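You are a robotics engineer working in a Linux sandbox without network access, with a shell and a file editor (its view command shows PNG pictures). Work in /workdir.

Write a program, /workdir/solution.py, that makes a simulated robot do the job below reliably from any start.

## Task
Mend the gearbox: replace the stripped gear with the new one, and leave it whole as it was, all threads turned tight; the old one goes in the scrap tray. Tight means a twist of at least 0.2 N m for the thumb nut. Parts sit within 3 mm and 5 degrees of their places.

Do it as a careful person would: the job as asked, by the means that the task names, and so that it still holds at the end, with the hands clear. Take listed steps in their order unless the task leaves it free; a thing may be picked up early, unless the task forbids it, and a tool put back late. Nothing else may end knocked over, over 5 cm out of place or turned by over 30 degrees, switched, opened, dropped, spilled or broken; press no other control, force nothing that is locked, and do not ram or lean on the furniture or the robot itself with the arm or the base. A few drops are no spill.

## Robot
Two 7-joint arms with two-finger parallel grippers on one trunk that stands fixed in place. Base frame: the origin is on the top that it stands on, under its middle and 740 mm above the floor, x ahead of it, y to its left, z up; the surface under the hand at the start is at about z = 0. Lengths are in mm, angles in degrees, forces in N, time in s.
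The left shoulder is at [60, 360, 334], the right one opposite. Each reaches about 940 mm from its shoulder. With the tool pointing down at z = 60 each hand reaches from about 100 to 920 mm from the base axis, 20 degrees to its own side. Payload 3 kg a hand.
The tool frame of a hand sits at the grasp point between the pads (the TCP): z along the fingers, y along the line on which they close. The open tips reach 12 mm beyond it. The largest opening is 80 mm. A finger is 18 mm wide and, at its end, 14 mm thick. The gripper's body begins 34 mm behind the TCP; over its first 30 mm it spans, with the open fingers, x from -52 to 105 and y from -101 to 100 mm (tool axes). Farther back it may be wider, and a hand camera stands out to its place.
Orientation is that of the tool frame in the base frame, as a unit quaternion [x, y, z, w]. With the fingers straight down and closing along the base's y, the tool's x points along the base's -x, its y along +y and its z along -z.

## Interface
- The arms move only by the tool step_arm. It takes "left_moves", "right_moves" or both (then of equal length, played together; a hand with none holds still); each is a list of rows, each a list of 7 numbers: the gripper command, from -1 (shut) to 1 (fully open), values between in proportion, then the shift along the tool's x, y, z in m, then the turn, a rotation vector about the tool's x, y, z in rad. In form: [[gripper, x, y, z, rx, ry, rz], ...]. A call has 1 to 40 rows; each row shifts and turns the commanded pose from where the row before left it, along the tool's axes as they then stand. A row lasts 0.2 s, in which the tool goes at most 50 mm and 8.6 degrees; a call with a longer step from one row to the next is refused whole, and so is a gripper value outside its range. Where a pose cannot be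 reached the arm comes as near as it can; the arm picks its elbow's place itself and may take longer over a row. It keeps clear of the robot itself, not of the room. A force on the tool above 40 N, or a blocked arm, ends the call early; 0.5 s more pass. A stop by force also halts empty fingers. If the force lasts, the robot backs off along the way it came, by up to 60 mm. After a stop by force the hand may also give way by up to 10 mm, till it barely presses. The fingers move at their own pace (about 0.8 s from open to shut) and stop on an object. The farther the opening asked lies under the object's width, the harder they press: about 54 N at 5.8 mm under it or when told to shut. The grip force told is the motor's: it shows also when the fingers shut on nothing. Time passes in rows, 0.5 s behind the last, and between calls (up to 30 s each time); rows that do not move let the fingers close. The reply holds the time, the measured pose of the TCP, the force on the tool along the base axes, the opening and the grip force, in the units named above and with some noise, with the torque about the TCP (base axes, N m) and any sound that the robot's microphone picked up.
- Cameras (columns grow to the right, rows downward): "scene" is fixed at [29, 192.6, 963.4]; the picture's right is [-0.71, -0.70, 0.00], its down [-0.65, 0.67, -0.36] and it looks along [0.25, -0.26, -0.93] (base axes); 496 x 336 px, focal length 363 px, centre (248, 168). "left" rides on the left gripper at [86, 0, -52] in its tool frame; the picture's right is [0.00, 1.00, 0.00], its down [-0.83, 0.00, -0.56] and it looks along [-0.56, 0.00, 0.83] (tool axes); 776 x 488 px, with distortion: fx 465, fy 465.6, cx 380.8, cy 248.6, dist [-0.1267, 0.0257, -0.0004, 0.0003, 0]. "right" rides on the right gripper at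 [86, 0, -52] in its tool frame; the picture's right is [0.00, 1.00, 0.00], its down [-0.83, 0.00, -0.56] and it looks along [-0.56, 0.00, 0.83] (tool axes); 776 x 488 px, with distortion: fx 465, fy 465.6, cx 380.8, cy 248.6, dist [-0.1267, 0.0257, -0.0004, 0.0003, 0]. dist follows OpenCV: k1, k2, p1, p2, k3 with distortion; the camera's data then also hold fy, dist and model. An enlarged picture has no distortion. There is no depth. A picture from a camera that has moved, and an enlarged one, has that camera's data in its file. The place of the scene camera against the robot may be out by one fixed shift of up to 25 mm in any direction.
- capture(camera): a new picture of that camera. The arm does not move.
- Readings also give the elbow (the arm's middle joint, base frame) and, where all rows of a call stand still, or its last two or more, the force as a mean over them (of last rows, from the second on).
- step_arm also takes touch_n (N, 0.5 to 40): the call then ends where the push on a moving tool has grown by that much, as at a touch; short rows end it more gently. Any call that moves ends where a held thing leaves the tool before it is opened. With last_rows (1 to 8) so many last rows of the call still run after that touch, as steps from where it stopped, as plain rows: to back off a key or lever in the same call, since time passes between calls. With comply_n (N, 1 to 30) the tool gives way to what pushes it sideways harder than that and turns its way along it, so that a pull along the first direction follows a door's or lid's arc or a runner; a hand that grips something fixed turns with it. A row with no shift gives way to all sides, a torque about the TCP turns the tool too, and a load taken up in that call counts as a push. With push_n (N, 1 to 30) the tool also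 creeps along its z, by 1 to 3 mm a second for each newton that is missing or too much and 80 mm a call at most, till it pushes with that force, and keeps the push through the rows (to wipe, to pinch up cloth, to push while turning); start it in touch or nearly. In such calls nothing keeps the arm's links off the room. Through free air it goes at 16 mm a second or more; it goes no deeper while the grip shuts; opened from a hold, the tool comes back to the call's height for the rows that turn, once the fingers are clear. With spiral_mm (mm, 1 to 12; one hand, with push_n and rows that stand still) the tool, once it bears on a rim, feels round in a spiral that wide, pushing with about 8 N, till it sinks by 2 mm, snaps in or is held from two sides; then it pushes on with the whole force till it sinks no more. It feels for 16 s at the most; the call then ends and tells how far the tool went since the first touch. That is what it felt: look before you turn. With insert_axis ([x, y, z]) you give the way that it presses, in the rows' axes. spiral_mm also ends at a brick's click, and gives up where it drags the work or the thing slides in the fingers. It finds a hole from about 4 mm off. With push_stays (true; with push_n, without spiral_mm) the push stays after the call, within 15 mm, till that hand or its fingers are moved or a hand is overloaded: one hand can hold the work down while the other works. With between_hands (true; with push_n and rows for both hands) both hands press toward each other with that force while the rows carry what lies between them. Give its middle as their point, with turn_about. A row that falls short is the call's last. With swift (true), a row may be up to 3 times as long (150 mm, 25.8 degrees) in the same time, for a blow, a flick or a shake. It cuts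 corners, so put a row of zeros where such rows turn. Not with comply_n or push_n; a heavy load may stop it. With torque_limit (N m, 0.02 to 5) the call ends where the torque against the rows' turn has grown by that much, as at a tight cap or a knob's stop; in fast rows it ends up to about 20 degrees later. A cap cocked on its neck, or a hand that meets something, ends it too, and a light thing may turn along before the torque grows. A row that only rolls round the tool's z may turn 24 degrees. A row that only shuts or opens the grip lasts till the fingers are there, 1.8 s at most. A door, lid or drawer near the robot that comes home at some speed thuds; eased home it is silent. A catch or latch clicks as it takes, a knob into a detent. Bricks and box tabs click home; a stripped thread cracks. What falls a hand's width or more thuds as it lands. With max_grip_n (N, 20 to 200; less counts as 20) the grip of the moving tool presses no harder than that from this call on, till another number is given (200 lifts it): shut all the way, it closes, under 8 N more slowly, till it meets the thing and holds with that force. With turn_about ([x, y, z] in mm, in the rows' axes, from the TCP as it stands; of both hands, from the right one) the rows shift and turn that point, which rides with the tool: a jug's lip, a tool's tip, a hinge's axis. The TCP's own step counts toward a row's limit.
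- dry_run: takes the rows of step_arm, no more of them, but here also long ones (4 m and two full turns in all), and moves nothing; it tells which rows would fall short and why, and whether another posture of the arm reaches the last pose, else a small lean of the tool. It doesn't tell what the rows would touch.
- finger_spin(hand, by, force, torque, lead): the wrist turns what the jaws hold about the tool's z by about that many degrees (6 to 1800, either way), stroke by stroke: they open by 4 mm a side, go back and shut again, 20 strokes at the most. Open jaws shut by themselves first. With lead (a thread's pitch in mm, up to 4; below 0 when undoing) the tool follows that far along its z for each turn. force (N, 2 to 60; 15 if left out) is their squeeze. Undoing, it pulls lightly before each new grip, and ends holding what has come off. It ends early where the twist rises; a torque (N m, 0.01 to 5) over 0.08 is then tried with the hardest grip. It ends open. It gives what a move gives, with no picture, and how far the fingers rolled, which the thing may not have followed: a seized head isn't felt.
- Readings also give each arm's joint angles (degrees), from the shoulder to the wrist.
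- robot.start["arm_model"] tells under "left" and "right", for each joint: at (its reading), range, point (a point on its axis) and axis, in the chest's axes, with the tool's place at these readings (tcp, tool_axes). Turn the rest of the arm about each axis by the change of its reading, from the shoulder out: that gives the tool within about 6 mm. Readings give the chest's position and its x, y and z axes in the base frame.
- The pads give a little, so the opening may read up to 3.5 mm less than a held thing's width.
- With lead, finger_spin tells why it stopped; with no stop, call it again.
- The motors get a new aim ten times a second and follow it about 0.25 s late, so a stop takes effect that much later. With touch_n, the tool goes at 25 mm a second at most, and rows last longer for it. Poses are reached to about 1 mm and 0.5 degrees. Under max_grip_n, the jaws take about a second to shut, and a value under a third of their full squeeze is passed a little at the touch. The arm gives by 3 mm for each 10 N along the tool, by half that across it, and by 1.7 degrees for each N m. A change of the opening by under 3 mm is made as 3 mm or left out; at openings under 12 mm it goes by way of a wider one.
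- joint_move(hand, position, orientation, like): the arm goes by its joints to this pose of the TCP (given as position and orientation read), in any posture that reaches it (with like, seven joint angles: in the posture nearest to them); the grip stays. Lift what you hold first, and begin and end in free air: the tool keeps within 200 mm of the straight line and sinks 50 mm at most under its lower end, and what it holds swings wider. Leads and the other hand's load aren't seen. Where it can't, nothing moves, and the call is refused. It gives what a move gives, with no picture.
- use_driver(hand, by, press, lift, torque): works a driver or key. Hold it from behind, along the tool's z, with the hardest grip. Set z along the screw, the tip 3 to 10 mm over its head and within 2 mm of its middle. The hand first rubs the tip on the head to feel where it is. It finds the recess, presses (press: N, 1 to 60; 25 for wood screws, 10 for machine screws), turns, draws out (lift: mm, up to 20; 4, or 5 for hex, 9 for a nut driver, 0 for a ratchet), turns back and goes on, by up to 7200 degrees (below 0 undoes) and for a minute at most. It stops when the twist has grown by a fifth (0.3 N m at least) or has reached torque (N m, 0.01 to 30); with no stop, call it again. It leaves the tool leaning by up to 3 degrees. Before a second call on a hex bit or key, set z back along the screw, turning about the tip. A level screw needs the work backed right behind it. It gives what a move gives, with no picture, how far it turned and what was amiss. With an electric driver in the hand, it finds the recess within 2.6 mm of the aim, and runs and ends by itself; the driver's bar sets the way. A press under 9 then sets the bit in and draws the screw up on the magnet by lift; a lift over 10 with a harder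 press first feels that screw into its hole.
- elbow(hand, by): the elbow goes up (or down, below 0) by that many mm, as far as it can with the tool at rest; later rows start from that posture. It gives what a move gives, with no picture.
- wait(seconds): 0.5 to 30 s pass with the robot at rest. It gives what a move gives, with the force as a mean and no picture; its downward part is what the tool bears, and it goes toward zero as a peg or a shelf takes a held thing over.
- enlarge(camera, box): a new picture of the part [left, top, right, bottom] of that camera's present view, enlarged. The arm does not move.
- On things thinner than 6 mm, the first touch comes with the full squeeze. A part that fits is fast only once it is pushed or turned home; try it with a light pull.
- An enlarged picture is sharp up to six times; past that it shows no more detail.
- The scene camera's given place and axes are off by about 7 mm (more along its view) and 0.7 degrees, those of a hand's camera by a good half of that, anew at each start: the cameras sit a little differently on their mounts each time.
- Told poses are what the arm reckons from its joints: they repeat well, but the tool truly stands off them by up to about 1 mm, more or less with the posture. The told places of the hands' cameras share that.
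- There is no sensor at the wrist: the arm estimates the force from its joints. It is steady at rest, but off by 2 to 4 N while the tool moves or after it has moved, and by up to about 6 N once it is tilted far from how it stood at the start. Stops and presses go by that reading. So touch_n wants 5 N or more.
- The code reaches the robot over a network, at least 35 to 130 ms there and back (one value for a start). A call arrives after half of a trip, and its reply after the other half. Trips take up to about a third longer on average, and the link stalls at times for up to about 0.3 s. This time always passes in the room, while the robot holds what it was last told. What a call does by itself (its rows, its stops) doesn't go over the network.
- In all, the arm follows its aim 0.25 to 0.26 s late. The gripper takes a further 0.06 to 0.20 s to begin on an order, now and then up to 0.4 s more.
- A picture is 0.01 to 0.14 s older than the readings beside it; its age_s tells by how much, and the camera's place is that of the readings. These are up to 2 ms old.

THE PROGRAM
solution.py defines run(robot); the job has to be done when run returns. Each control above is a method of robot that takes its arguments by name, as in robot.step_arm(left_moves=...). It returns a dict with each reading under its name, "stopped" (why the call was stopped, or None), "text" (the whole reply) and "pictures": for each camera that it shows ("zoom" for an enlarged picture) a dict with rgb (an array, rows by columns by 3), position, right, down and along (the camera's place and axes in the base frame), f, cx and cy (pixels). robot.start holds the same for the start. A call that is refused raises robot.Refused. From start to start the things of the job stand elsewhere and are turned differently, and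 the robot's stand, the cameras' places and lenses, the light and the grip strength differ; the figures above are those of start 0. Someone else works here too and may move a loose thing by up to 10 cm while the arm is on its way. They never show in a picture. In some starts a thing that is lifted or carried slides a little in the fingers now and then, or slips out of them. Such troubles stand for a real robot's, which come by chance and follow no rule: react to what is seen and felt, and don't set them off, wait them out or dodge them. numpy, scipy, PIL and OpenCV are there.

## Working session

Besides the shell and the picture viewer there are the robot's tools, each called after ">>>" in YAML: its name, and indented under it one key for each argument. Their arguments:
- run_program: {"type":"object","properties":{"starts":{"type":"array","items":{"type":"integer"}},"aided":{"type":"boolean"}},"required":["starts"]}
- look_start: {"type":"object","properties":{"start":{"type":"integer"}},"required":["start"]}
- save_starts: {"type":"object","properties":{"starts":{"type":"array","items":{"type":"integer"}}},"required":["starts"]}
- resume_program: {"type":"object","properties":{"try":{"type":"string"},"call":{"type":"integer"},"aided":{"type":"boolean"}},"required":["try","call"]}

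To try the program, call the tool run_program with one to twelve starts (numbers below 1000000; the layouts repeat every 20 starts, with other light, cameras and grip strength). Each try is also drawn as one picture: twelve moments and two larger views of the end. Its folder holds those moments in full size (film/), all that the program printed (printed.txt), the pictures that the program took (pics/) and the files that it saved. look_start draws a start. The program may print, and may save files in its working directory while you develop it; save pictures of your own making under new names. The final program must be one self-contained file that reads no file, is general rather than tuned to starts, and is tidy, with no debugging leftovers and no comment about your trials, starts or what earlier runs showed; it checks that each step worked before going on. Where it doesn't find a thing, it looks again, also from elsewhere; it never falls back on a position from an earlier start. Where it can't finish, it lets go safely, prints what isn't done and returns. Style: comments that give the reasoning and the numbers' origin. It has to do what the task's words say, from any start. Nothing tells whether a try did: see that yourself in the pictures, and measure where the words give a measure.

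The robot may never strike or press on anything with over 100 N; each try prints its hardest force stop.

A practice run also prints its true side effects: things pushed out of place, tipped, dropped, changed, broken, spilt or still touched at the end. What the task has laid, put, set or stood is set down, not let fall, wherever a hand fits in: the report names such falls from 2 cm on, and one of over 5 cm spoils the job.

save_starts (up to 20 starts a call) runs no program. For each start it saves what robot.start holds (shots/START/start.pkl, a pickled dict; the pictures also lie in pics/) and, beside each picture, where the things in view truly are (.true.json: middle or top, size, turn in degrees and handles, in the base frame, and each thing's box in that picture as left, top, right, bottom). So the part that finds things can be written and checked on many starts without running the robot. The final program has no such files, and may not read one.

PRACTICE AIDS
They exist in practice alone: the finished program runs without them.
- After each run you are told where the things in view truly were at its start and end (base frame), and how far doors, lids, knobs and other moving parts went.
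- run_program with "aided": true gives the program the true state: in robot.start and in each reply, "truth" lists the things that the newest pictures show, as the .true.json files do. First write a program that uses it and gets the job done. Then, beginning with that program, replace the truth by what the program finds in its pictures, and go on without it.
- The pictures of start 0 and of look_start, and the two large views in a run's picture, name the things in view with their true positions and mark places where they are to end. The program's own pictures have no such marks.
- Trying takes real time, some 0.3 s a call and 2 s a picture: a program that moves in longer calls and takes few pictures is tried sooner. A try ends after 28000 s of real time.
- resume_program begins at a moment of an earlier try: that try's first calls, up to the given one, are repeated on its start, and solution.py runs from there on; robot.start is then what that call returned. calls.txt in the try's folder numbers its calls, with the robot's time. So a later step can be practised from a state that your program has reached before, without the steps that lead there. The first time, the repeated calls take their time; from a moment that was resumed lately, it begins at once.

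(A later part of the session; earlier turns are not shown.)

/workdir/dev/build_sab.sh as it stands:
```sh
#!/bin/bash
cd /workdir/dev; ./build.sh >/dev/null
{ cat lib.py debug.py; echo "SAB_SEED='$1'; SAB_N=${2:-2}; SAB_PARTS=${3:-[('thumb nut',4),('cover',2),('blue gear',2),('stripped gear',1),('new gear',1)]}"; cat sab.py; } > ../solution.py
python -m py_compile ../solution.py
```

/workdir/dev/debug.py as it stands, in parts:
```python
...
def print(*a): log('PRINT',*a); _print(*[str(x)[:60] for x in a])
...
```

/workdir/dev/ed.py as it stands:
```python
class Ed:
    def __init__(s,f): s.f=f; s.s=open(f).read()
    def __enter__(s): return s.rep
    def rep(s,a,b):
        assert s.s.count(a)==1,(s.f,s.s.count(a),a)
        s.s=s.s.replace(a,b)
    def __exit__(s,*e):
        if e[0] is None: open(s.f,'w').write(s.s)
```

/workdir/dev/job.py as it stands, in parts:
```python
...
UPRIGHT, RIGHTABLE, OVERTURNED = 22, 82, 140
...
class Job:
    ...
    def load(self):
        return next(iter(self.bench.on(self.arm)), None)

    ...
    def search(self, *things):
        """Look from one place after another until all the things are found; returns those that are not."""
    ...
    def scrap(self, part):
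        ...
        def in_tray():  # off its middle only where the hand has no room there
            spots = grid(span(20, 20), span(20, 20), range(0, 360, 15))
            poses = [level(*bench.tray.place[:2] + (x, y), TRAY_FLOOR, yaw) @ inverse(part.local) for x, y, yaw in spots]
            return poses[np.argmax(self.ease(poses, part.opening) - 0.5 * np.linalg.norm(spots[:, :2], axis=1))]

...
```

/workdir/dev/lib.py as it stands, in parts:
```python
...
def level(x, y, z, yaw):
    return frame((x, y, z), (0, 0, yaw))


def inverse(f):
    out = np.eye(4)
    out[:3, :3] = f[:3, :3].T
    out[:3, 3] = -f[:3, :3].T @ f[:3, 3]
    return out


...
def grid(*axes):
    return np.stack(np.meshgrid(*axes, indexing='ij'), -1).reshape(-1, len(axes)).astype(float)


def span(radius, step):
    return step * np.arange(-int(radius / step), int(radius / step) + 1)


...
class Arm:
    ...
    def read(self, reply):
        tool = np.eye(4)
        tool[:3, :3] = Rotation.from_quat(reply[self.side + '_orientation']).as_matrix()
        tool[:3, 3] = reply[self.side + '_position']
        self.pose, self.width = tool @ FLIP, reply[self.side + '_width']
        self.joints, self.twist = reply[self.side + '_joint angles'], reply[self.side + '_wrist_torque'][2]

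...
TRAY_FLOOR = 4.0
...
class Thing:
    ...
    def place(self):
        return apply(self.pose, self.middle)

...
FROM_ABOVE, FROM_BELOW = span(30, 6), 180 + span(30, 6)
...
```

```bash
cd /workdir/dev; cat > /tmp/e4.py <<'EOF'
from ed import Ed
with Ed('job.py') as rep:
    rep('''            spots = grid(span(20, 20), span(20, 20), range(0, 360, 15))
            poses = [level(*bench.tray.place[:2] + (x, y), TRAY_FLOOR, yaw) @ inverse(part.local) for x, y, yaw in spots]
''','''            (x, y, _), spots = bench.tray.place, grid(span(20, 20), span(20, 20), range(0, 360, 15))
            poses = [level(x + u, y + v, TRAY_FLOOR, yaw) @ inverse(part.local) for u, v, yaw in spots]
''')
EOF
PYTHONPATH=.:$PYTHONPATH python /tmp/e4.py; ./build_sab.sh d 3; awk 'length>120{print FILENAME": "FNR}' lib.py
```

```text
(no output)
```

>>> run_program:
  starts: [0,2,5,7,11,13,17,18]
  aided: true

```text
start 0: the program ran to its end; ended at 1096 s after 508 calls; force stops 0; side effects: none; picture: runs/050_start0/film.png
truly, at the start (base frame, mm): gearbox base middle [291.0, 16.0, 39.0], turned -97.0 degrees; red gear middle [298.0, 79.0, 44.0], turned -97.0 degrees; new gear middle [248.0, -216.0, 24.0], turned 51.0 degrees; blue gear middle [289.0, -1.0, 49.0], turned -97.0 degrees; green gear middle [284.0, -45.0, 49.0], turned -97.0 degrees; clear cover middle [291.0, 16.0, 70.0], turned -97.0 degrees; thumb nut middle [303.0, 118.0, 72.0], turned -97.0 degrees; thumb nut middle [279.0, -85.0, 72.0], turned -97.0 degrees; stripped gear middle [297.0, 39.0, 44.0], turned -97.0 degrees; scrap top [287.0, 300.0, 4.0], turned -101.0 degrees; gearbox leaflet middle [543.0, 17.0, 133.0], turned -89.0 degrees; scrap tray middle [287.0, 300.0, 14.0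], turned -101.0 degrees; gear board middle [285.0, -222.0, 12.0], turned -55.0 degrees
truly, at the end (base frame, mm): gearbox base middle [291.0, 17.0, 39.0], turned -97.0 degrees; red gear middle [298.0, 80.0, 44.0], turned -96.0 degrees; new gear middle [294.0, 40.0, 44.0], turned 11.0 degrees; blue gear middle [289.0, 1.0, 49.0], turned 67.0 degrees; green gear middle [284.0, -44.0, 49.0], turned -96.0 degrees; clear cover middle [291.0, 18.0, 69.0], turned -97.0 degrees; thumb nut middle [303.0, 119.0, 72.0], turned -130.0 degrees; thumb nut middle [280.0, -84.0, 72.0], turned 119.0 degrees; stripped gear middle [288.0, 295.0, 19.0], turned -150.0 degrees; scrap top [287.0, 300.0, 4.0], turned -101.0 degrees
the thumb nut slipped out of the fingers
the new gear slipped out of the fingers
the blue gear slipped out of the fingers
A thumb nut is tight: it took 0.42 N m or more twice.
A thumb nut is tight: it took 0.36 N m or more twice.
The gearbox is mended, and the stripped gear lies in the scr

start 2: the program ran to its end; ended at 1025 s after 426 calls; force stops 0; side effects: none; picture: runs/050_start2/film.png
truly, at the start (base frame, mm): gearbox base middle [316.0, 56.0, 39.0], turned -116.0 degrees; red gear middle [344.0, 113.0, 44.0], turned -116.0 degrees; new gear middle [224.0, -170.0, 23.0], turned -14.0 degrees; blue gear middle [308.0, 41.0, 49.0], turned -116.0 degrees; green gear middle [288.0, 1.0, 49.0], turned -116.0 degrees; clear cover middle [316.0, 56.0, 70.0], turned -116.0 degrees; thumb nut middle [361.0, 148.0, 72.0], turned -116.0 degrees; thumb nut middle [271.0, -35.0, 72.0], turned -116.0 degrees; stripped gear middle [329.0, 76.0, 44.0], turned -116.0 degrees; scrap top [273.0, 289.0, 4.0], turned -62.0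 degrees; gearbox leaflet middle [526.0, 41.0, 133.0], turned -88.0 degrees; scrap tray middle [273.0, 289.0, 14.0], turned -62.0 degrees; gear board middle [218.0, -227.0, 12.0], turned -107.0 degrees
truly, at the end (base frame, mm): gearbox base middle [315.0, 57.0, 39.0], turned -117.0 degrees; red gear middle [344.0, 113.0, 44.0], turned -117.0 degrees; new gear middle [326.0, 77.0, 44.0], turned -10.0 degrees; blue gear middle [308.0, 42.0, 49.0], turned -117.0 degrees; green gear middle [287.0, 2.0, 49.0], turned -117.0 degrees; clear cover middle [315.0, 57.0, 69.0], turned -118.0 degrees; thumb nut middle [362.0, 148.0, 72.0], turned 48.0 degrees; thumb nut middle [268.0, -33.0, 72.0], turned -139.0 degrees; stripped gear middle [275.0, 286.0, 19.0], turned -128.0 degrees; scrap top [273.0, 289.0, 4.0], turned -62.0 degrees
the blue gear slipped out of the fingers
the stripped gear slipped out of the fingers
the new gear slipped out of the fingers
A thumb nut is tight: it took 0.42 N m or more twice.
A thumb nut is tight: it took 0.33 N m or more twice.
The gearbox is mended, and the stripped gear lies in the scr

start 5: the program ran to its end; ended at 1135 s after 467 calls; force stops 0; side effects: none; picture: runs/050_start5/film.png
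truly, at the start (base frame, mm): gearbox base middle [300.0, -17.0, 39.0], turned -90.0 degrees; red gear middle [300.0, 46.0, 44.0], turned -90.0 degrees; new gear middle [304.0, -328.0, 24.0], turned -122.0 degrees; blue gear middle [300.0, -34.0, 49.0], turned -90.0 degrees; green gear middle [299.0, -79.0, 49.0], turned -90.0 degrees; clear cover middle [300.0, -17.0, 70.0], turned -90.0 degrees; thumb nut middle [300.0, 85.0, 72.0], turned -90.0 degrees; thumb nut middle [299.0, -119.0, 72.0], turned -90.0 degrees; stripped gear middle [303.0, 6.0, 44.0], turned -90.0 degrees; scrap top [303.0, 205.0, 4.0], turned -72.0 degrees; gearbox leaflet middle [590.0, -7.0, 133.0], turned -84.0 degrees; gear board middle [353.0, -316.0, 12.0], turned -126.0 degrees; scrap tray middle [303.0, 205.0, 14.0], turned -72.0 degrees
truly, at the end (base frame, mm): gearbox base middle [300.0, -16.0, 39.0], turned -90.0 degrees; red gear middle [301.0, 47.0, 44.0], turned -79.0 degrees; new gear middle [300.0, 7.0, 44.0], turned -62.0 degrees; blue gear middle [300.0, -33.0, 49.0], turned -5.0 degrees; green gear middle [300.0, -78.0, 49.0], turned -96.0 degrees; clear cover middle [300.0, -16.0, 69.0], turned -90.0 degrees; thumb nut middle [301.0, 86.0, 72.0], turned 67.0 degrees; thumb nut middle [299.0, -118.0, 72.0], turned -175.0 degrees; stripped gear middle [301.0, 211.0, 19.0], turned 148.0 degrees; scrap top [301.0, 215.0, 4.0], turned -77.0 degrees
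the thumb nut slipped out of the fingers
the thumb nut was not in its place
the thumb nut was not in its place
the thumb nut was not in its place
the thumb nut was not in its place
the stripped gear slipped out of the fingers
the scrap tray was not in its place
the new gear slipped out of the fingers
A thumb nut is tight: it took 0.30 N m or more twice.
A thumb nut is tight: it took 0.35 N m or more twice.
The gearbox is mended, and the stripped gear lies in the scr

start 7: the program ran to its end; ended at 1194 s after 498 calls; force stops 0; side effects: none; picture: runs/050_start7/film.png
truly, at the start (base frame, mm): gearbox base middle [361.0, -71.0, 39.0], turned -89.0 degrees; red gear middle [360.0, -8.0, 44.0], turned -89.0 degrees; new gear middle [294.0, -332.0, 21.0], turned 121.0 degrees; blue gear middle [361.0, -88.0, 49.0], turned -89.0 degrees; green gear middle [362.0, -133.0, 49.0], turned -89.0 degrees; clear cover middle [361.0, -71.0, 70.0], turned -89.0 degrees; thumb nut middle [359.0, 31.0, 72.0], turned -89.0 degrees; thumb nut middle [363.0, -173.0, 72.0], turned -89.0 degrees; stripped gear middle [364.0, -48.0, 44.0], turned -89.0 degrees; scrap top [296.0, 192.0, 4.0], turned -113.0 degrees; gear board middle [353.0, -271.0, 12.0], turned -89.0 degrees; gearbox leaflet middle [575.0, -79.0, 133.0], turned -92.0 degrees; scrap tray middle [296.0, 192.0, 14.0], turned -113.0 degrees
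truly, at the end (base frame, mm): gearbox base middle [361.0, -70.0, 39.0], turned -89.0 degrees; red gear middle [360.0, -7.0, 44.0], turned -88.0 degrees; new gear middle [361.0, -47.0, 44.0], turned -90.0 degrees; blue gear middle [362.0, -87.0, 49.0], turned -88.0 degrees; green gear middle [363.0, -132.0, 49.0], turned -89.0 degrees; clear cover middle [362.0, -70.0, 69.0], turned -89.0 degrees; thumb nut middle [359.0, 32.0, 72.0], turned 171.0 degrees; thumb nut middle [364.0, -172.0, 72.0], turned 127.0 degrees; stripped gear middle [294.0, 192.0, 19.0], turned 123.0 degrees; scrap top [296.0, 192.0, 4.0], turned -113.0 degrees
the thumb nut slipped out of the fingers
the thumb nut slipped out of the fingers
the stripped gear slipped out of the fingers
the stripped gear has moved
the blue gear slipped out of the fingers
A thumb nut is tight: it took 0.55 N m or more twice.
A thumb nut is tight: it took 0.52 N m or more twice.
The gearbox is mended, and the stripped gear lies in the scr

start 11: the program ran to its end; ended at 1087 s after 452 calls; force stops 0; side effects: none; picture: runs/050_start11/film.png
truly, at the start (base frame, mm): gearbox base middle [244.0, 33.0, 39.0], turned -107.0 degrees; red gear middle [262.0, 94.0, 44.0], turned -107.0 degrees; new gear middle [370.0, -212.0, 22.0], turned -46.0 degrees; blue gear middle [239.0, 17.0, 49.0], turned -107.0 degrees; green gear middle [226.0, -26.0, 49.0], turned -107.0 degrees; clear cover middle [244.0, 33.0, 70.0], turned -107.0 degrees; thumb nut middle [273.0, 131.0, 72.0], turned -107.0 degrees; thumb nut middle [214.0, -64.0, 72.0], turned -107.0 degrees; stripped gear middle [253.0, 55.0, 44.0], turned -107.0 degrees; scrap top [291.0, 296.0, 4.0], turned -101.0 degrees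; gearbox leaflet middle [585.0, 11.0, 133.0], turned -84.0 degrees; scrap tray middle [291.0, 296.0, 14.0], turned -101.0 degrees
truly, at the end (base frame, mm): gearbox base middle [244.0, 34.0, 39.0], turned -107.0 degrees; red gear middle [262.0, 94.0, 44.0], turned -107.0 degrees; new gear middle [251.0, 56.0, 44.0], turned 145.0 degrees; blue gear middle [239.0, 18.0, 49.0], turned -91.0 degrees; green gear middle [226.0, -25.0, 49.0], turned -107.0 degrees; clear cover middle [243.0, 33.0, 69.0], turned -107.0 degrees; thumb nut middle [274.0, 131.0, 72.0], turned -157.0 degrees; thumb nut middle [214.0, -64.0, 72.0], turned 103.0 degrees; stripped gear middle [293.0, 293.0, 19.0], turned -150.0 degrees; scrap top [291.0, 296.0, 4.0], turned -101.0 degrees
the stripped gear slipped out of the fingers
the cover slipped out of the fingers
the cover has moved
the thumb nut slipped out of the fingers
A thumb nut is tight: it took 0.43 N m or more twice.
A thumb nut is tight: it took 0.42 N m or more twice.
The gearbox is mended, and the stripped gear lies in the scr

start 13: the program ran to its end; ended at 1452 s after 608 calls; force stops 0; side effects: none; picture: runs/050_start13/film.png
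truly, at the start (base frame, mm): gearbox base middle [410.0, 38.0, 39.0], turned -99.0 degrees; red gear middle [420.0, 101.0, 44.0], turned -99.0 degrees; new gear middle [306.0, -244.0, 24.0], turned 21.0 degrees; blue gear middle [407.0, 22.0, 49.0], turned -99.0 degrees; green gear middle [400.0, -23.0, 49.0], turned -99.0 degrees; clear cover middle [410.0, 38.0, 70.0], turned -99.0 degrees; thumb nut middle [426.0, 139.0, 72.0], turned -99.0 degrees; thumb nut middle [394.0, -62.0, 72.0], turned -99.0 degrees; stripped gear middle [416.0, 61.0, 44.0], turned -99.0 degrees; scrap top [291.0, 282.0, 4.0], turned -114.0 degrees; gearbox leaflet middle [610.0, -35.0, 133.0], turned -85.0 degrees; gear board middle [348.0, -223.0, 12.0], turned -109.0 degrees; scrap tray middle [291.0, 282.0, 14.0], turned -114.0 degrees
truly, at the end (base frame, mm): gearbox base middle [409.0, 38.0, 39.0], turned -98.0 degrees; red gear middle [418.0, 101.0, 44.0], turned -97.0 degrees; new gear middle [412.0, 61.0, 44.0], turned 153.0 degrees; blue gear middle [407.0, 22.0, 49.0], turned -97.0 degrees; green gear middle [401.0, -23.0, 49.0], turned -98.0 degrees; clear cover middle [408.0, 40.0, 78.0], turned -99.0 degrees; thumb nut middle [423.0, 139.0, 73.0], turned -119.0 degrees; thumb nut middle [461.0, -196.0, 7.0], turned -111.0 degrees; stripped gear middle [296.0, 282.0, 19.0], turned -135.0 degrees; scrap top [291.0, 283.0, 4.0], turned -114.0 degrees
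the stripped gear slipped out of the fingers
the new gear slipped out of the fingers
the thumb nut slipped out of the fingers
A thumb nut is tight: it took 0.36 N m or more twice.
the thumb nut stopped 10 mm over its place
the thumb nut stopped 10 mm over its place
the thumb nut stopped 10 mm over its place
the thumb nut stopped 11 mm over its place
the thumb nut stopped 10 mm over its place
the thumb nut stopped 10 mm over its place
the thumb nut stopped 10 mm over its place
the thumb nut stopped 9 mm over its place
the thumb nut stopped 10 mm over its place
the thumb nut stopped 10 mm over its place
the thumb nut stopped 11 mm over its place
the thumb nut stopped 11 mm over its place
Not done: screwing on a thumb nut, and all that comes after

start 17: the program ran to its end; ended at 1024 s after 436 calls; force stops 0; side effects: none; picture: runs/050_start17/film.png
truly, at the start (base frame, mm): gearbox base middle [388.0, -55.0, 39.0], turned -89.0 degrees; red gear middle [387.0, 8.0, 44.0], turned -89.0 degrees; new gear middle [276.0, -301.0, 22.0], turned -124.0 degrees; blue gear middle [388.0, -72.0, 49.0], turned -89.0 degrees; green gear middle [389.0, -117.0, 49.0], turned -89.0 degrees; clear cover middle [388.0, -55.0, 70.0], turned -89.0 degrees; thumb nut middle [387.0, 47.0, 72.0], turned -89.0 degrees; thumb nut middle [389.0, -157.0, 72.0], turned -89.0 degrees; stripped gear middle [391.0, -31.0, 44.0], turned -89.0 degrees; scrap top [296.0, 242.0, 4.0], turned -80.0 degrees; gearbox leaflet middle [583.0, -43.0, 133.0], turned -88.0 degrees; scrap tray middle [296.0, 242.0, 14.0], turned -80.0 degrees; gear board middle [324.0, -244.0, 12.0], turned -95.0 degrees
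truly, at the end (base frame, mm): gearbox base middle [389.0, -53.0, 39.0], turned -89.0 degrees; red gear middle [388.0, 10.0, 44.0], turned -88.0 degrees; new gear middle [389.0, -30.0, 44.0], turned -125.0 degrees; blue gear middle [390.0, -70.0, 49.0], turned -40.0 degrees; green gear middle [390.0, -115.0, 49.0], turned -89.0 degrees; clear cover middle [389.0, -53.0, 69.0], turned -89.0 degrees; thumb nut middle [387.0, 49.0, 72.0], turned -119.0 degrees; thumb nut middle [391.0, -155.0, 72.0], turned 15.0 degrees; stripped gear middle [296.0, 246.0, 19.0], turned 14.0 degrees; scrap top [296.0, 242.0, 4.0], turned -80.0 degrees
the thumb nut slipped out of the fingers
the thumb nut slipped out of the fingers
the new gear slipped out of the fingers
the blue gear slipped out of the fingers
A thumb nut is tight: it took 0.30 N m or more twice.
A thumb nut is tight: it took 0.33 N m or more twice.
The gearbox is mended, and the stripped gear lies in the scr

start 18: the program ran to its end; ended at 995 s after 424 calls; force stops 0; side effects: none; picture: runs/050_start18/film.png
truly, at the start (base frame, mm): gearbox base middle [303.0, 18.0, 39.0], turned -122.0 degrees; red gear middle [337.0, 71.0, 44.0], turned -122.0 degrees; new gear middle [252.0, -213.0, 24.0], turned 24.0 degrees; blue gear middle [294.0, 4.0, 49.0], turned -122.0 degrees; green gear middle [270.0, -35.0, 49.0], turned -122.0 degrees; clear cover middle [303.0, 18.0, 70.0], turned -122.0 degrees; thumb nut middle [357.0, 104.0, 72.0], turned -122.0 degrees; thumb nut middle [249.0, -68.0, 72.0], turned -122.0 degrees; stripped gear middle [318.0, 36.0, 44.0], turned -122.0 degrees; scrap top [274.0, 298.0, 4.0], turned -160.0 degrees; gearbox leaflet middle [525.0, 70.0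, 133.0], turned -90.0 degrees; scrap tray middle [274.0, 298.0, 14.0], turned -160.0 degrees; gear board middle [258.0, -178.0, 12.0], turned -85.0 degrees
truly, at the end (base frame, mm): gearbox base middle [302.0, 20.0, 39.0], turned -124.0 degrees; red gear middle [337.0, 72.0, 44.0], turned -124.0 degrees; new gear middle [315.0, 39.0, 44.0], turned 57.0 degrees; blue gear middle [293.0, 6.0, 49.0], turned -173.0 degrees; green gear middle [268.0, -32.0, 49.0], turned -124.0 degrees; clear cover middle [302.0, 21.0, 69.0], turned -124.0 degrees; thumb nut middle [359.0, 105.0, 72.0], turned -145.0 degrees; thumb nut middle [246.0, -65.0, 72.0], turned -167.0 degrees; stripped gear middle [276.0, 298.0, 19.0], turned -135.0 degrees; scrap top [274.0, 298.0, 4.0], turned -160.0 degrees
the blue gear slipped out of the fingers
the cover slipped out of the fingers
the thumb nut slipped out of the fingers
A thumb nut is tight: it took 0.33 N m or more twice.
A thumb nut is tight: it took 0.38 N m or more twice.
The gearbox is mended, and the stripped gear lies in the scr
```

```bash
cd /workdir; cp dev/final_v1.py solution.py; for r in runs/050*; do echo "== $r"; cat $r/printed.txt | cut -c1-70 | paste -sd'|'; done
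```

```text
== runs/050_start0
the thumb nut slipped out of the fingers|the new gear slipped out of the fingers|the blue gear slipped out of the fingers|A thumb nut is tight: it took 0.42 N m or more twice.|A thumb nut is tight: it took 0.36 N m or more twice.|The gearbox is mended, and the stripped gear lies in the scr
== runs/050_start11
the stripped gear slipped out of the fingers|the cover slipped out of the fingers|the cover has moved|the thumb nut slipped out of the fingers|A thumb nut is tight: it took 0.43 N m or more twice.|A thumb nut is tight: it took 0.42 N m or more twice.|The gearbox is mended, and the stripped gear lies in the scr
== runs/050_start13
the stripped gear slipped out of the fingers|the new gear slipped out of the fingers|the thumb nut slipped out of the fingers|A thumb nut is tight: it took 0.36 N m or more twice.|the thumb nut stopped 10 mm over its place|the thumb nut stopped 10 mm over its place|the thumb nut stopped 10 mm over its place|the thumb nut stopped 11 mm over its place|the thumb nut stopped 10 mm over its place|the thumb nut stopped 10 mm over its place|the thumb nut stopped 10 mm over its place|the thumb nut stopped 9 mm over its place|the thumb nut stopped 10 mm over its place|the thumb nut stopped 10 mm over its place|the thumb nut stopped 11 mm over its place|the thumb nut stopped 11 mm over its place|Not done: screwing on a thumb nut, and all that comes after 
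== runs/050_start17
the thumb nut slipped out of the fingers|the thumb nut slipped out of the fingers|the new gear slipped out of the fingers|the blue gear slipped out of the fingers|A thumb nut is tight: it took 0.30 N m or more twice.|A thumb nut is tight: it took 0.33 N m or more twice.|The gearbox is mended, and the stripped gear lies in the scr
== runs/050_start18
the blue gear slipped out of the fingers|the cover slipped out of the fingers|the thumb nut slipped out of the fingers|A thumb nut is tight: it took 0.33 N m or more twice.|A thumb nut is tight: it took 0.38 N m or more twice.|The gearbox is mended, and the stripped gear lies in the scr
== runs/050_start2
the blue gear slipped out of the fingers|the stripped gear slipped out of the fingers|the new gear slipped out of the fingers|A thumb nut is tight: it took 0.42 N m or more twice.|A thumb nut is tight: it took 0.33 N m or more twice.|The gearbox is mended, and the stripped gear lies in the scr
== runs/050_start5
the thumb nut slipped out of the fingers|the thumb nut was not in its place|the thumb nut was not in its place|the thumb nut was not in its place|the thumb nut was not in its place|the stripped gear slipped out of the fingers|the scrap tray was not in its place|the new gear slipped out of the fingers|A thumb nut is tight: it took 0.30 N m or more twice.|A thumb nut is tight: it took 0.35 N m or more twice.|The gearbox is mended, and the stripped gear lies in the scr
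== runs/050_start7
the thumb nut slipped out of the fingers|the thumb nut slipped out of the fingers|the stripped gear slipped out of the fingers|the stripped gear has moved|the blue gear slipped out of the fingers|A thumb nut is tight: it took 0.55 N m or more twice.|A thumb nut is tight: it took 0.52 N m or more twice.|The gearbox is mended, and the stripped gear lies in the scr
```

```bash
cd /workdir/runs/050_start13; n=$(grep -n "REFIT cover" log.txt | head -1 | cut -d: -f1); tail -n +$n log.txt | grep -n "see_\|PRINT\|->\|^[^ ]* [^ ]* [A-Z_]* \|STOP" | grep -v "grasp" | cut -c1-200 | head -90
```

```text
1:[223 583s] REFIT cover
5:[224 586s]    r n=9  [227.3  84.1  79.5] yaw 89.8 tilt 0.4 w 30.7 F [0.4, -0.2, 2.3] T 0.16 j [ 39  19  27 141 -21  24  -5] ely -222 
6:[225 586s] LOOK 45
7:[225 586s]   see_loose cover True at [224.  84.  10.] err [ 0.5 -0.  -0.5] yaw -0.2 tilt 0.0/0   1.2s [0.7,0.69,0.7]
9:[226 589s]    r n=6 {'touch_n': 12} [227.2  84.   50.6] yaw 89.8 tilt 0.4 w 30.7 F [0.8, -0.8, 2.1] T 0.19 j [ 42  24  23 140 -26  20  -2] ely -204 
10:[227 592s]    r n=8 {'touch_n': 8} [226.9  84.4  20. ] yaw 90.0 tilt 0.4 w 30.7 F [0.7, -0.5, 2.7] T 0.31 j [ 47  28  18 138 -31  16   2] ely -183 
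11:[227 592s] PICK_UP cover
12:[228 593s]    r n=1 {'max_grip_n': 40} [227.   84.4  20.1] yaw 90.0 tilt 0.4 w 21.2 F [0.8, -0.9, 2.4] T 0.29 j [ 47  28  18 138 -31  16   2] ely -183 
13:[229 595s]    r n=6 {'touch_n': 10} [227.2  84.1  39.8] yaw 89.9 tilt 0.3 w 21.2 F [0.3, -0.4, 1.0] T 0.17 j [ 44  25  20 140 -29  19   0] ely -196 
14:[229 595s] SLIDE_ON cover
15:[230 599s]    r n=17  [408.6  40.7 110.1] yaw 171.1 tilt 0.6 w 21.2 F [-0.1, -1.6, 1.6] T 0.21 j [  10   24   38  130  -28   33 -103] ely -279 
16:[231 599s] LOOK 46
17:[231 599s]   see_box gearbox True at [409.  38.  39.] err [ 0.1  0.5 -0.1] yaw 0.2 tilt 0.2/0   0.4s [0.77,red0.85,new0.81,blu0.81,gre0.83]
18:[231 599s]   see_held cover True at [408.  38. 100.] err [-0.7  0.3 -0.4] yaw 0.0 tilt 0.8/1  [  0.    2.4 -20.    0.3   0.2  90. ] 0.1s [0.53]
19:[232 601s]    r n=3  [409.2  40.5 100.7] yaw 170.9 tilt 0.5 w 21.2 F [-0.1, -0.8, 2.0] T 0.17 j [  10   25   37  130  -28   33 -102] ely -277 
20:[233 602s]    r n=1  [409.3  41.5  99.7] yaw 171.4 tilt 0.1 w 21.2 F [-0.3, -1.0, 2.2] T 0.19 j [  10   26   37  130  -28   32 -103] ely -277 
21:[234 605s]    r n=12 {'touch_n': 6} [409.4  41.7  80. ] yaw 171.3 tilt 0.5 w 21.2 F [-0.4, -1.1, 2.1] T 0.23 j [  12   28   35  129  -31   31 -101] ely -272 STOP stopped in row 12 (right hand): the
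22:[234 605s]   -> feel_down -0.36
23:[234 605s]   -> slide_on -0.36
24:[235 606s]    r n=1  [409.4  41.7  80. ] yaw 171.3 tilt 0.5 w 31.0 F [0.2, -0.7, 1.0] T 0.24 j [  12   28   35  129  -31   31 -101] ely -272 
25:[236 608s]    r n=4  [410.3  41.4 139.5] yaw 171.2 tilt 0.5 w 31.0 F [-0.9, -0.3, 1.5] T 0.12 j [   6   20   42  130  -22   37 -107] ely -287 
26:[237 608s] LOOK 47
27:[237 608s]   see_box gearbox True at [409.  39.  39.] err [ 0.3  0.5 -0.3] yaw 0.2 tilt 0.5/0   0.6s [0.67,red0.72,new0.75,blu0.62,gre0.66,cov0.79]
28:[237 608s]   see_fitted cover True at [410.  39.  70.] err [-0.5 -0.3 -0.3] yaw 0.2 tilt 0.5/0 h 0.0  0.0s [0.79]
29:[237 608s] SCREW_ON thumb nut
33:[238 613s]    r n=16  [279.  139.9  75. ] yaw 80.0 tilt 0.3 w 34.2 F [-0.2, 0.1, 1.8] T 0.09 j [ 43  27  21 127 -20  29   1] ely -192 
34:[239 613s] LOOK 48
35:[239 613s]   see_loose thumb nut True at [280. 140.   7.] err [ 0.5  0.2 -0. ] yaw -0.0 tilt 0.1/0   0.3s [0.85,0.82,0.85,0.59,0.6,0.45,0.46,0.5,0.54]
37:[240 616s]    r n=7 {'touch_n': 12} [279.2 141.4  45.5] yaw 80.2 tilt 0.3 w 34.2 F [0.4, -0.1, 2.4] T 0.1 j [ 45  31  20 126 -22  26   2] ely -178 
38:[241 618s]    r n=8 {'touch_n': 8} [280.4 140.3  14.7] yaw 80.2 tilt 0.3 w 34.2 F [-0.7, 0.3, 2.7] T 0.18 j [ 47  36  16 124 -25  24   4] ely -162 
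39:[241 618s] PICK_UP thumb nut
40:[242 619s]    r n=1 {'max_grip_n': 40} [280.4 140.3  14.9] yaw 80.2 tilt 0.2 w 23.2 F [-0.7, 0.2, 2.9] T 0.18 j [ 47  36  16 124 -25  24   4] ely -162 
41:[243 621s]    r n=6 {'touch_n': 10} [280.1 139.9  34.6] yaw 80.2 tilt 0.3 w 23.2 F [-0.7, -0.4, 0.9] T 0.21 j [ 46  33  18 125 -24  25   3] ely -172 
42:[243 621s] SLIDE_ON thumb nut
43:[244 624s]    r n=13  [411.5 138.8 100.1] yaw 143.9 tilt 0.7 w 43.2 F [-0.7, -1.6, 1.6] T 0.17 j [ 23  35  33 112 -28  41 -71] ely -226 
44:[245 626s]    r n=1  [411.4 138.9 100.1] yaw 143.8 tilt 0.5 w 0.0 F [-0.7, -1.1, 1.7] T 0.17 j [ 23  35  33 112 -28  41 -71] ely -226 
45:[245 626s] PRINT DROP thumb nut [411. 139. 100.]
46:[246 627s]    r n=2  [411.4 138.9 100.1] yaw 143.8 tilt 0.5 w 0.0 F [-0.6, -1.6, 1.6] T 0.17 j [ 23  35  33 112 -28  41 -71] ely -226 
47:[246 627s] PRINT the thumb nut slipped out of the fingers
49:[247 628s]    r n=1  [411.4 138.8 100.1] yaw 143.8 tilt 0.5 w 27.0 F [-0.6, -1.5, 1.7] T 0.17 j [ 23  35  33 112 -28  41 -71] ely -226 
50:[248 630s]    r n=6  [411.  138.9 140.5] yaw 143.9 tilt 0.3 w 27.0 F [0.4, -0.5, 0.9] T 0.21 j [ 21  30  36 113 -25  44 -72] ely -237 
51:[248 630s] SCREW_ON thumb nut
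52:[248 630s] SEARCH thumb nut
53:[249 635s]    r n=23  [350.9   1.1 410.3] yaw 0.0 tilt 30.1 w 27.0 F [0.7, -0.9, 1.5] T 0.14 j [ 11  -4  30 110  21  97  39] ely -310 
54:[250 635s] LOOK 49
55:[250 635s]   find thumb nut True at [398. 135.  35.] err [ 0.5 -2.6 -0.1] yaw -0.0 tilt 0.0/0   1.4s [0.57,0.88,0.91,0.72,0.76,0.43,0.65,0.57,0.57,0.0,0.0,0.0,0.0,0.0,0.0,0.0,0.0,0.0,0.45,0.49,0.52
59:[251 644s]    r n=26  [377.4 141.8 101.9] yaw 160.2 tilt 18.0 w 33.1 F [-1.0, -0.1, 2.2] T 0.29 j [ 32  32  30 116 -51  44 -62] ely -206 
60:[252 644s] LOOK 50
61:[252 644s]   see_loose thumb nut True at [398. 138.  37.] err [ 0.8 -0.1  2.4] yaw 0.0 tilt 0.0/0   0.4s [0.71,0.69,0.71,0.49,0.67,0.37,0.4,0.46,0.44]
63:[253 647s]    r n=4  [378.7 145.  101.8] yaw 160.2 tilt 18.0 w 33.1 F [-0.9, -0.2, 2.0] T 0.16 j [ 32  32  30 115 -51  45 -63] ely -204 
64:[254 647s] LOOK 51
65:[254 647s]   see_loose thumb nut True at [398. 138.  38.] err [ 0.8 -0.1  2.9] yaw 0.0 tilt 0.0/0   0.4s [0.72,0.67,0.72,0.49,0.62,0.35,0.38,0.44,0.42]
67:[255 650s]    r n=6 {'touch_n': 12} [388.5 141.5  74.1] yaw 160.1 tilt 17.9 w 33.1 F [-0.8, -0.2, 2.3] T 0.02 j [ 32  36  28 114 -54  42 -61] ely -197 
68:[256 652s]    r n=8 {'touch_n': 8} [395.4 138.4  46. ] yaw 159.6 tilt 17.9 w 33.1 F [-1.0, -0.4, 1.6] T 0.16 j [ 34  39  26 113 -57  40 -59] ely -189 
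69:[256 652s] PICK_UP thumb nut
70:[257 653s]    r n=1 {'max_grip_n': 40} [395.4 138.3  45.8] yaw 159.6 tilt 17.9 w 23.5 F [-1.0, -0.4, 1.6] T 0.16 j [ 34  39  26 113 -57  40 -59] ely -189 
71:[258 655s]    r n=6 {'touch_n': 10} [395.1 138.8  66.5] yaw 159.6 tilt 17.9 w 23.5 F [-0.8, -0.7, -0.5] T 0.1 j [ 32  36  27 114 -55  42 -61] ely -196 
72:[258 655s] SLIDE_ON thumb nut
73:[259 657s]    r n=8  [423.7 139.6 102.9] yaw -178.8 tilt 17.7 w 23.5 F [0.8, -0.3, 1.5] T 0.08 j [ 26  33  31 115 -56  37 -84] ely -221 
74:[260 657s] LOOK 52
75:[260 657s]   see_box gearbox True at [409.  38.  38.] err [-0.2  0.4 -0.9] yaw -0.0 tilt 0.3/0   0.5s [0.58,red0.71,new0.81,blu0.77,gre0.0,cov0.29]
76:[260 657s]   see_held thumb nut True at [425. 139.  93.] err [ 0.3 -0.8  0.8] yaw -0.0 tilt 0.7/1  [   3.7    0.3  -16.7   23.9   -4.3 -158.7] 0.0s [0.89]
77:[261 659s]    r n=1  [423.2 139.2 106. ] yaw -178.5 tilt 17.1 w 23.5 F [0.5, -0.5, 1.7] T 0.31 j [ 25  33  31 116 -55  36 -85] ely -224 
78:[262 659s] LOOK 53
79:[262 659s]   see_box gearbox True at [409.  38.  38.] err [-0.5  0.1 -1.1] yaw 0.2 tilt 0.1/0   0.4s [0.61,red0.65,new0.85,blu0.76,gre0.0,cov0.29]
80:[262 659s]   see_held thumb nut True at [424. 139.  96.] err [-0.5 -0.1  0.7] yaw 0.0 tilt 0.4/1  [   3.9    0.4  -16.9   24.    -4.3 -158.5] 0.1s [0.87]
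81:[263 661s]    r n=3  [422.9 140.   99.8] yaw -178.5 tilt 17.1 w 23.5 F [0.9, -0.1, 8.1] T 0.18 j [ 25  34  31 115 -56  36 -85] ely -222 
82:[264 662s]    r n=1  [422.9 140.1  99.5] yaw -179.0 tilt 17.2 w 23.5 F [0.8, -1.1, 16.8] T 0.27 j [ 26  34  31 115 -56  36 -84] ely -221 
83:[265 663s]    r n=8 {'touch_n': 6} [422.6 139.5  99.4] yaw -179.0 tilt 17.4 w 23.5 F [0.2, 0.3, 3.1] T 0.23 j [ 26  34  30 115 -56  36 -84] ely -221 STOP stopped in row 3 (right hand): the force on
84:[266 664s]    r n=8 {'touch_n': 9} [422.8 139.   99.5] yaw -178.4 tilt 16.8 w 23.5 F [0.3, 0.2, 2.7] T 0.19 j [ 25  34  31 115 -55  37 -85] ely -222 STOP stopped in row 4 (right hand): the force on
85:[266 664s]   -> feel_down 11.88
86:[267 671s]    r n=2 {'push_n': 6, 'spiral_mm': 3, 'insert_axis': [-0.288865724855297, -0.006068220968874608, 0.9573503902428289]} [422.3 139.3  88.4] yaw -178.4 tilt 17.4 w 23.5 F [0.3, -0.3, 2.2] 
87:[267 671s]   -> slide_on 0.78
88:[268 672s]    r n=1  [422.3 139.2  88.4] yaw -178.5 tilt 17.4 w 33.3 F [0.4, -0.6, 1.9] T 0.27 j [ 26  35  30 115 -57  36 -83] ely -217 
89:[269 674s]    r n=4  [403.9 138.8 145.5] yaw -178.5 tilt 17.5 w 33.3 F [0.0, -0.4, 1.2] T 0.14 j [ 24  27  35 119 -50  39 -87] ely -235 
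92:[270 675s]    r n=6  [424.3 138.7 145.8] yaw -178.3 tilt 0.2 w 33.3 F [-0.4, -0.7, 1.6] T 0.17 j [  14   34   43  111  -31   47 -108] ely -251 
93:[271 675s] LOOK 54
94:[271 675s]   see_box gearbox True at [408.  38.  38.] err [-1.1  0.2 -0.7] yaw 0.2 tilt 0.1/0   0.5s [0.68,red0.72,new0.75,blu0.8,gre0.82,cov0.23,thu0.8]
95:[271 675s]   see_fitted thumb nut True at [424. 139.  78.] err [-0.3 -0.1  0.3] yaw -0.0 tilt 0.1/0 h 6.2  0.0s [0.8]
97:[272 678s]    r n=6 {'touch_n': 12} [423.7 138.9 115.8] yaw -178.9 tilt 0.2 w 33.3 F [0.2, -0.2, 2.3] T 0.31 j [  16   37   40  111  -34   45 -106] ely -243 
98:[273 680s]    r n=8 {'touch_n': 8} [424.3 139.3  86.9] yaw -178.9 tilt 0.1 w 33.3 F [-0.3, 0.4, 2.2] T 0.23 j [  18   40   38  110  -36   42 -104] ely -235 
99:[274 681s]    r n=3  [423.5 139.4  86.4] yaw -143.0 tilt 0.5 w 33.3 F [-0.7, -1.2, 1.8] T 0.11 j [  13   43   44  110  -42   44 -136] ely -247 
100:[275 685s]    r n=13 {'max_grip_n': 25} [424.8 138.5  86. ] yaw -19.7 tilt 0.4 w 23.8 F [0.9, -2.4, 4.3] T 0.26 j [ 52  32   2 112   0  36  74] ely -170 
101:[276 688s]    r n=12  [423.9 138.3  85.1] yaw -142.2 tilt 0.1 w 32.8 F [-0.8, -0.3, 1.9] T 0.28 j [  12   44   44  110  -43   45 -137] ely -249 
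102:[277 692s]    r n=13 {'max_grip_n': 25} [424.7 138.6  85.6] yaw -20.1 tilt 0.3 w 24.1 F [1.2, -2.9, 4.9] T -0.04 j [ 52  32   2 112  -1  36  74] ely -170 
103:[278 695s]    r n=12  [423.8 138.7  85. ] yaw -142.2 tilt 0.3 w 33.1 F [0.3, -0.2, 1.6] T 0.24 j [  12   44   44  109  -43   45 -137] ely -249 
104:[279 699s]    r n=13 {'max_grip_n': 25} [425.  138.6  84.4] yaw -19.9 tilt 0.3 w 23.5 F [2.6, -2.6, 3.6] T 0.21 j [ 52  32   1 112  -1  35  75] ely -169 
105:[280 702s]    r n=12  [424.1 139.5  84. ] yaw -142.6 tilt 0.1 w 33.3 F [0.4, -1.0, 1.5] T 0.22 j [  12   44   44  109  -43   45 -137] ely -249 
106:[281 706s]    r n=13 {'max_grip_n': 25} [424.5 138.1  83.1] yaw -19.8 tilt 0.2 w 24.1 F [1.9, -1.2, 0.5] T 0.17 j [ 52  33   2 112  -2  35  75] ely -169 
107:[282 709s]    r n=12  [423.7 138.1  83.4] yaw -142.2 tilt 0.3 w 33.1 F [-0.2, -0.5, 1.6] T 0.1 j [  12   44   44  110  -43   45 -137] ely -250 
```

```bash
cd /workdir/runs/050_start13; python - <<'EOF'
import cv2,numpy as np
ims=[]
for n in (49,50,51,52,54,58):
    a=cv2.imread(f'v{n:03}.png'); a=cv2.resize(a,(620,390)); cv2.putText(a,str(n),(8,28),0,1,(0,255,255),2); ims.append(a)
cv2.imwrite('/workdir/dev/v.png',np.vstack([np.hstack(ims[:2]),np.hstack(ims[2:4]),np.hstack(ims[4:])]))
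import pickle
for n in (47,49,50,51,52,53,54,55,56,57,58):
    d=pickle.load(open(f'v{n:03}.pkl','rb'))
    print(n,[(t['name'],t.get('centre'),t.get('tilt')) for t in d['truth'] if t['name'] in('clear cover',)])
EOF
```

```text
47 [('clear cover', [410.0, 39.0, 70.0], 0)]
49 [('clear cover', [410.0, 39.0, 70.0], 0)]
50 [('clear cover', [410.0, 39.0, 70.0], 0)]
51 [('clear cover', [410.0, 39.0, 70.0], 0)]
52 [('clear cover', [410.0, 38.0, 78.0], 6)]
53 [('clear cover', [410.0, 38.0, 78.0], 6)]
54 [('clear cover', [407.0, 39.0, 78.0], 6)]
55 [('clear cover', [407.0, 40.0, 78.0], 5)]
56 [('clear cover', [407.0, 40.0, 78.0], 5)]
57 [('clear cover', [407.0, 40.0, 78.0], 5)]
58 [('clear cover', [407.0, 40.0, 78.0], 5)]
```

View /workdir/dev/v.png

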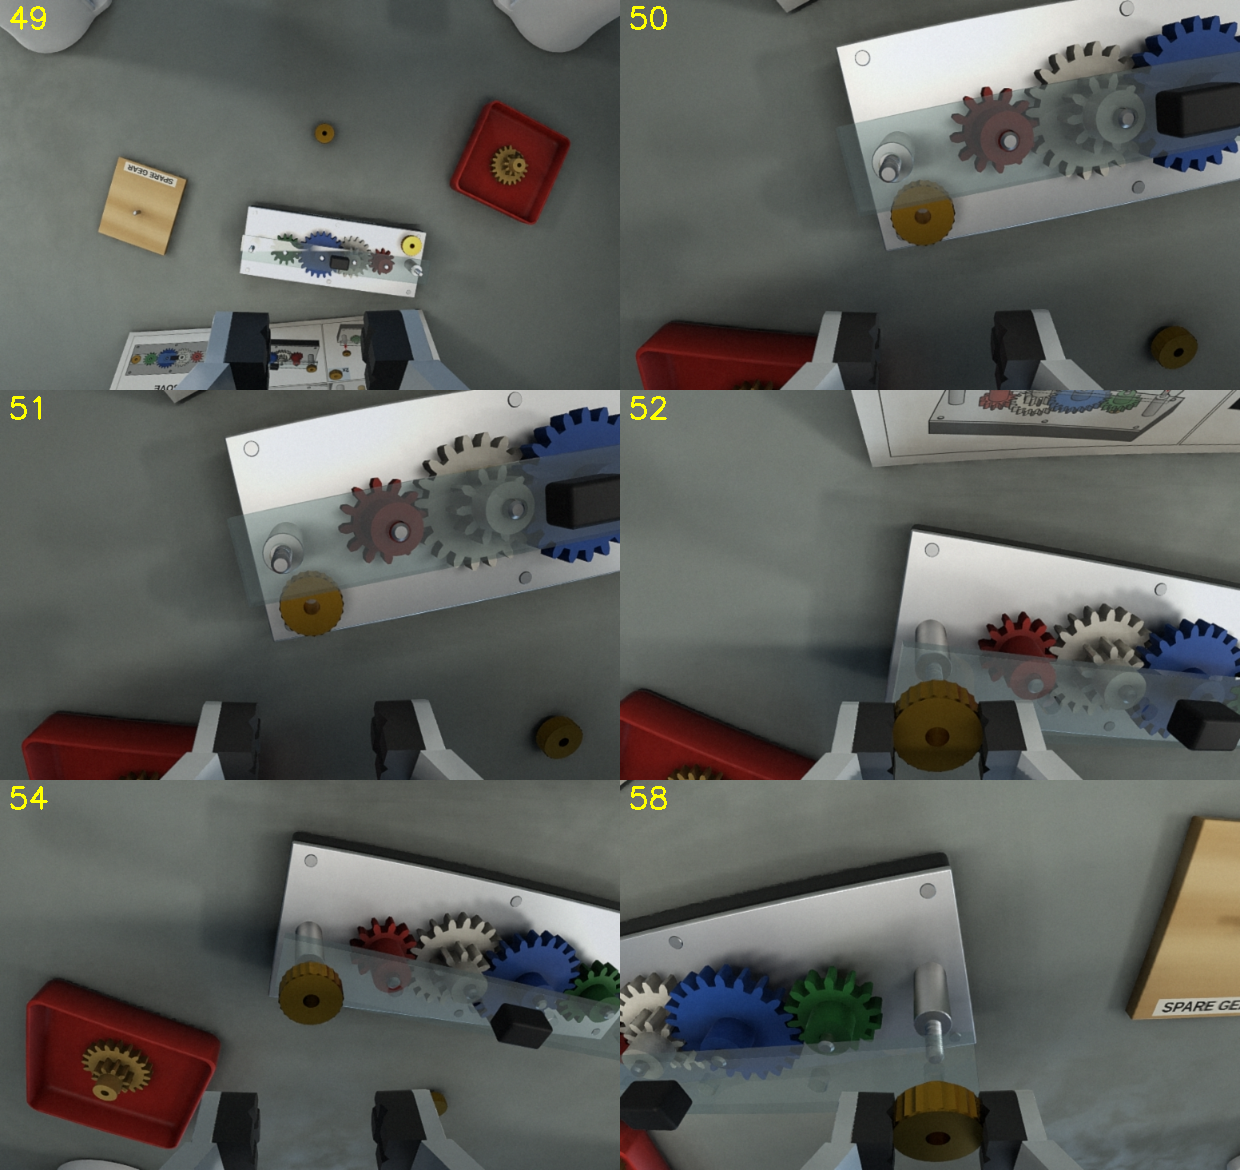

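```bash
cd /workdir/runs; python - <<'EOF'
import re,glob,numpy as np
aim=[];other=[]
for f in sorted(glob.glob('04[0-3]_*/log.txt')+glob.glob('03[6-9]_*/log.txt')+glob.glob('050_*/log.txt')):
    L=open(f).read().split('\n'); on=False; k=0; last=''
    for i,l in enumerate(L):
        if 'SCREW_ON' in l: on=True
        if 'INSPECT' in l: on=False
        if on and 'see_box' in l:
            m=re.search(r'cov([\d.]+)',l)
            if not m: continue
            held='see_held' in L[i+1]
            (aim if held else other).append((float(m.group(1)),f[:-8],i))
for n,a in (('aim',aim),('other',other)):
    v=np.array([x[0] for x in a]); print(n,len(v),np.percentile(v,[1,5,10,25,50,90]).round(2))
    print([x for x in sorted(a) if x[0]<0.45 and not x[1].startswith('050_start13')][:40])
print(sorted(x[0] for x in aim+other if x[1].startswith('050_start13')))
EOF
```

```text
aim 177 [0.2  0.25 0.55 0.61 0.67 0.73]
[]
other 480 [0.52 0.58 0.59 0.63 0.66 0.75]
[(0.37, '043_start11', 621)]
[0.18, 0.19, 0.2, 0.2, 0.2, 0.21, 0.23, 0.23, 0.24, 0.25, 0.25, 0.25, 0.29, 0.29, 0.29, 0.37, 0.4, 0.67]
```

```bash
cd /workdir/dev; cat xhead.py | head -30; sed -n 1,30p off.py; grep -n "" ../runs/050_start13/calls.txt | sed -n '252,262p'
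```

```text
# ---- experiment helpers
np.set_printoptions(suppress=True,precision=1,linewidth=200)
class R:
    def __init__(s,r):
        s.r=r; s.Refused=r.Refused; s.start=dict(r.wait(seconds=0.5)); s.start['pictures']={k:r.capture(camera=k)['pictures'][k] for k in('left','right')}
    def __getattr__(s,n): return getattr(s.r,n)
def show(tag,a,stop=None): print(tag,a.side[0],a.pose[:3,3],f'yaw {heading(a.pose):.1f} tilt {tilt(a.pose):.1f} w {a.width}','j',np.round(a.joints).astype(int),(stop or '')[:90])
"""offline: rebuild a Bench and View from a saved look"""
import sys,pickle,glob,cv2,numpy as np
sys.path.insert(0,'/workdir/dev')
import lib
from lib import *
np.set_printoptions(suppress=True,precision=2,linewidth=200)
class FakeArm(Arm):
    def __init__(s,d):
        s.side=d['side']; s.sign=1 if s.side=='left' else -1; s.shoulder=np.array([60.,360*s.sign]); s.pose=d['pose']; s.mount=d['mount']; s.width=d['width']; s.calibrated=d['calibrated']
def load(path):
    d=pickle.load(open(path+'.pkl','rb')); pic=dict(d['pic']); pic['rgb']=cv2.imread(path+'.png')[:,:,::-1]
    arm=FakeArm(d); v=View(pic); v.hand,v.pose=arm.pose,arm.pose@arm.mount
    v=v.without([apply(arm.pose,finger(arm.width,s)) for s in(-1,1)],3 if arm.calibrated else 40)
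    b=Bench()
    st=d['state']
    for t,(n,c,l) in zip(b.things[:4]+b.parts,st[:4]+st[-8:]):
        t.carrier={'box':b.box,'hand':arm,None:None}[c]; t.local=l
    return b,v,arm,d['truth']
def looks(pattern):
    for f in sorted(glob.glob(f'/workdir/runs/{pattern}/v*.pkl')): yield f[:-4]
def state(path): return pickle.load(open(path+'.pkl','rb'))
NAME={'gearbox':'gearbox base','cover':'clear cover','scrap tray':'scrap','leaflet':'gearbox leaflet'}
def true(t,truth,near=None):
    c=[x for x in truth if x['name']==NAME.get(t.name,t.name)]
    if not c: return None
    p=t.pose[:3,3] if near is None else near
    return min(c,key=lambda x:np.linalg.norm(p-x.get('centre',x.get('top'))))
def draw(v,group,pose,im=None,col=(0,255,0),k=1):
    im=cv2.resize(v.rgb[:,:,::-1],None,fx=k,fy=k,interpolation=cv2.INTER_CUBIC) if im is None else im
    r=edges_in_view(v,group,pose)
252:252 644.6 s capture
253:253 647.0 s step_arm
254:254 647.1 s capture
255:255 649.9 s step_arm
256:256 652.1 s step_arm
257:257 653.1 s step_arm
258:258 654.9 s step_arm
259:259 657.3 s step_arm
260:260 657.4 s capture
261:261 658.8 s step_arm
262:262 658.9 s capture
```

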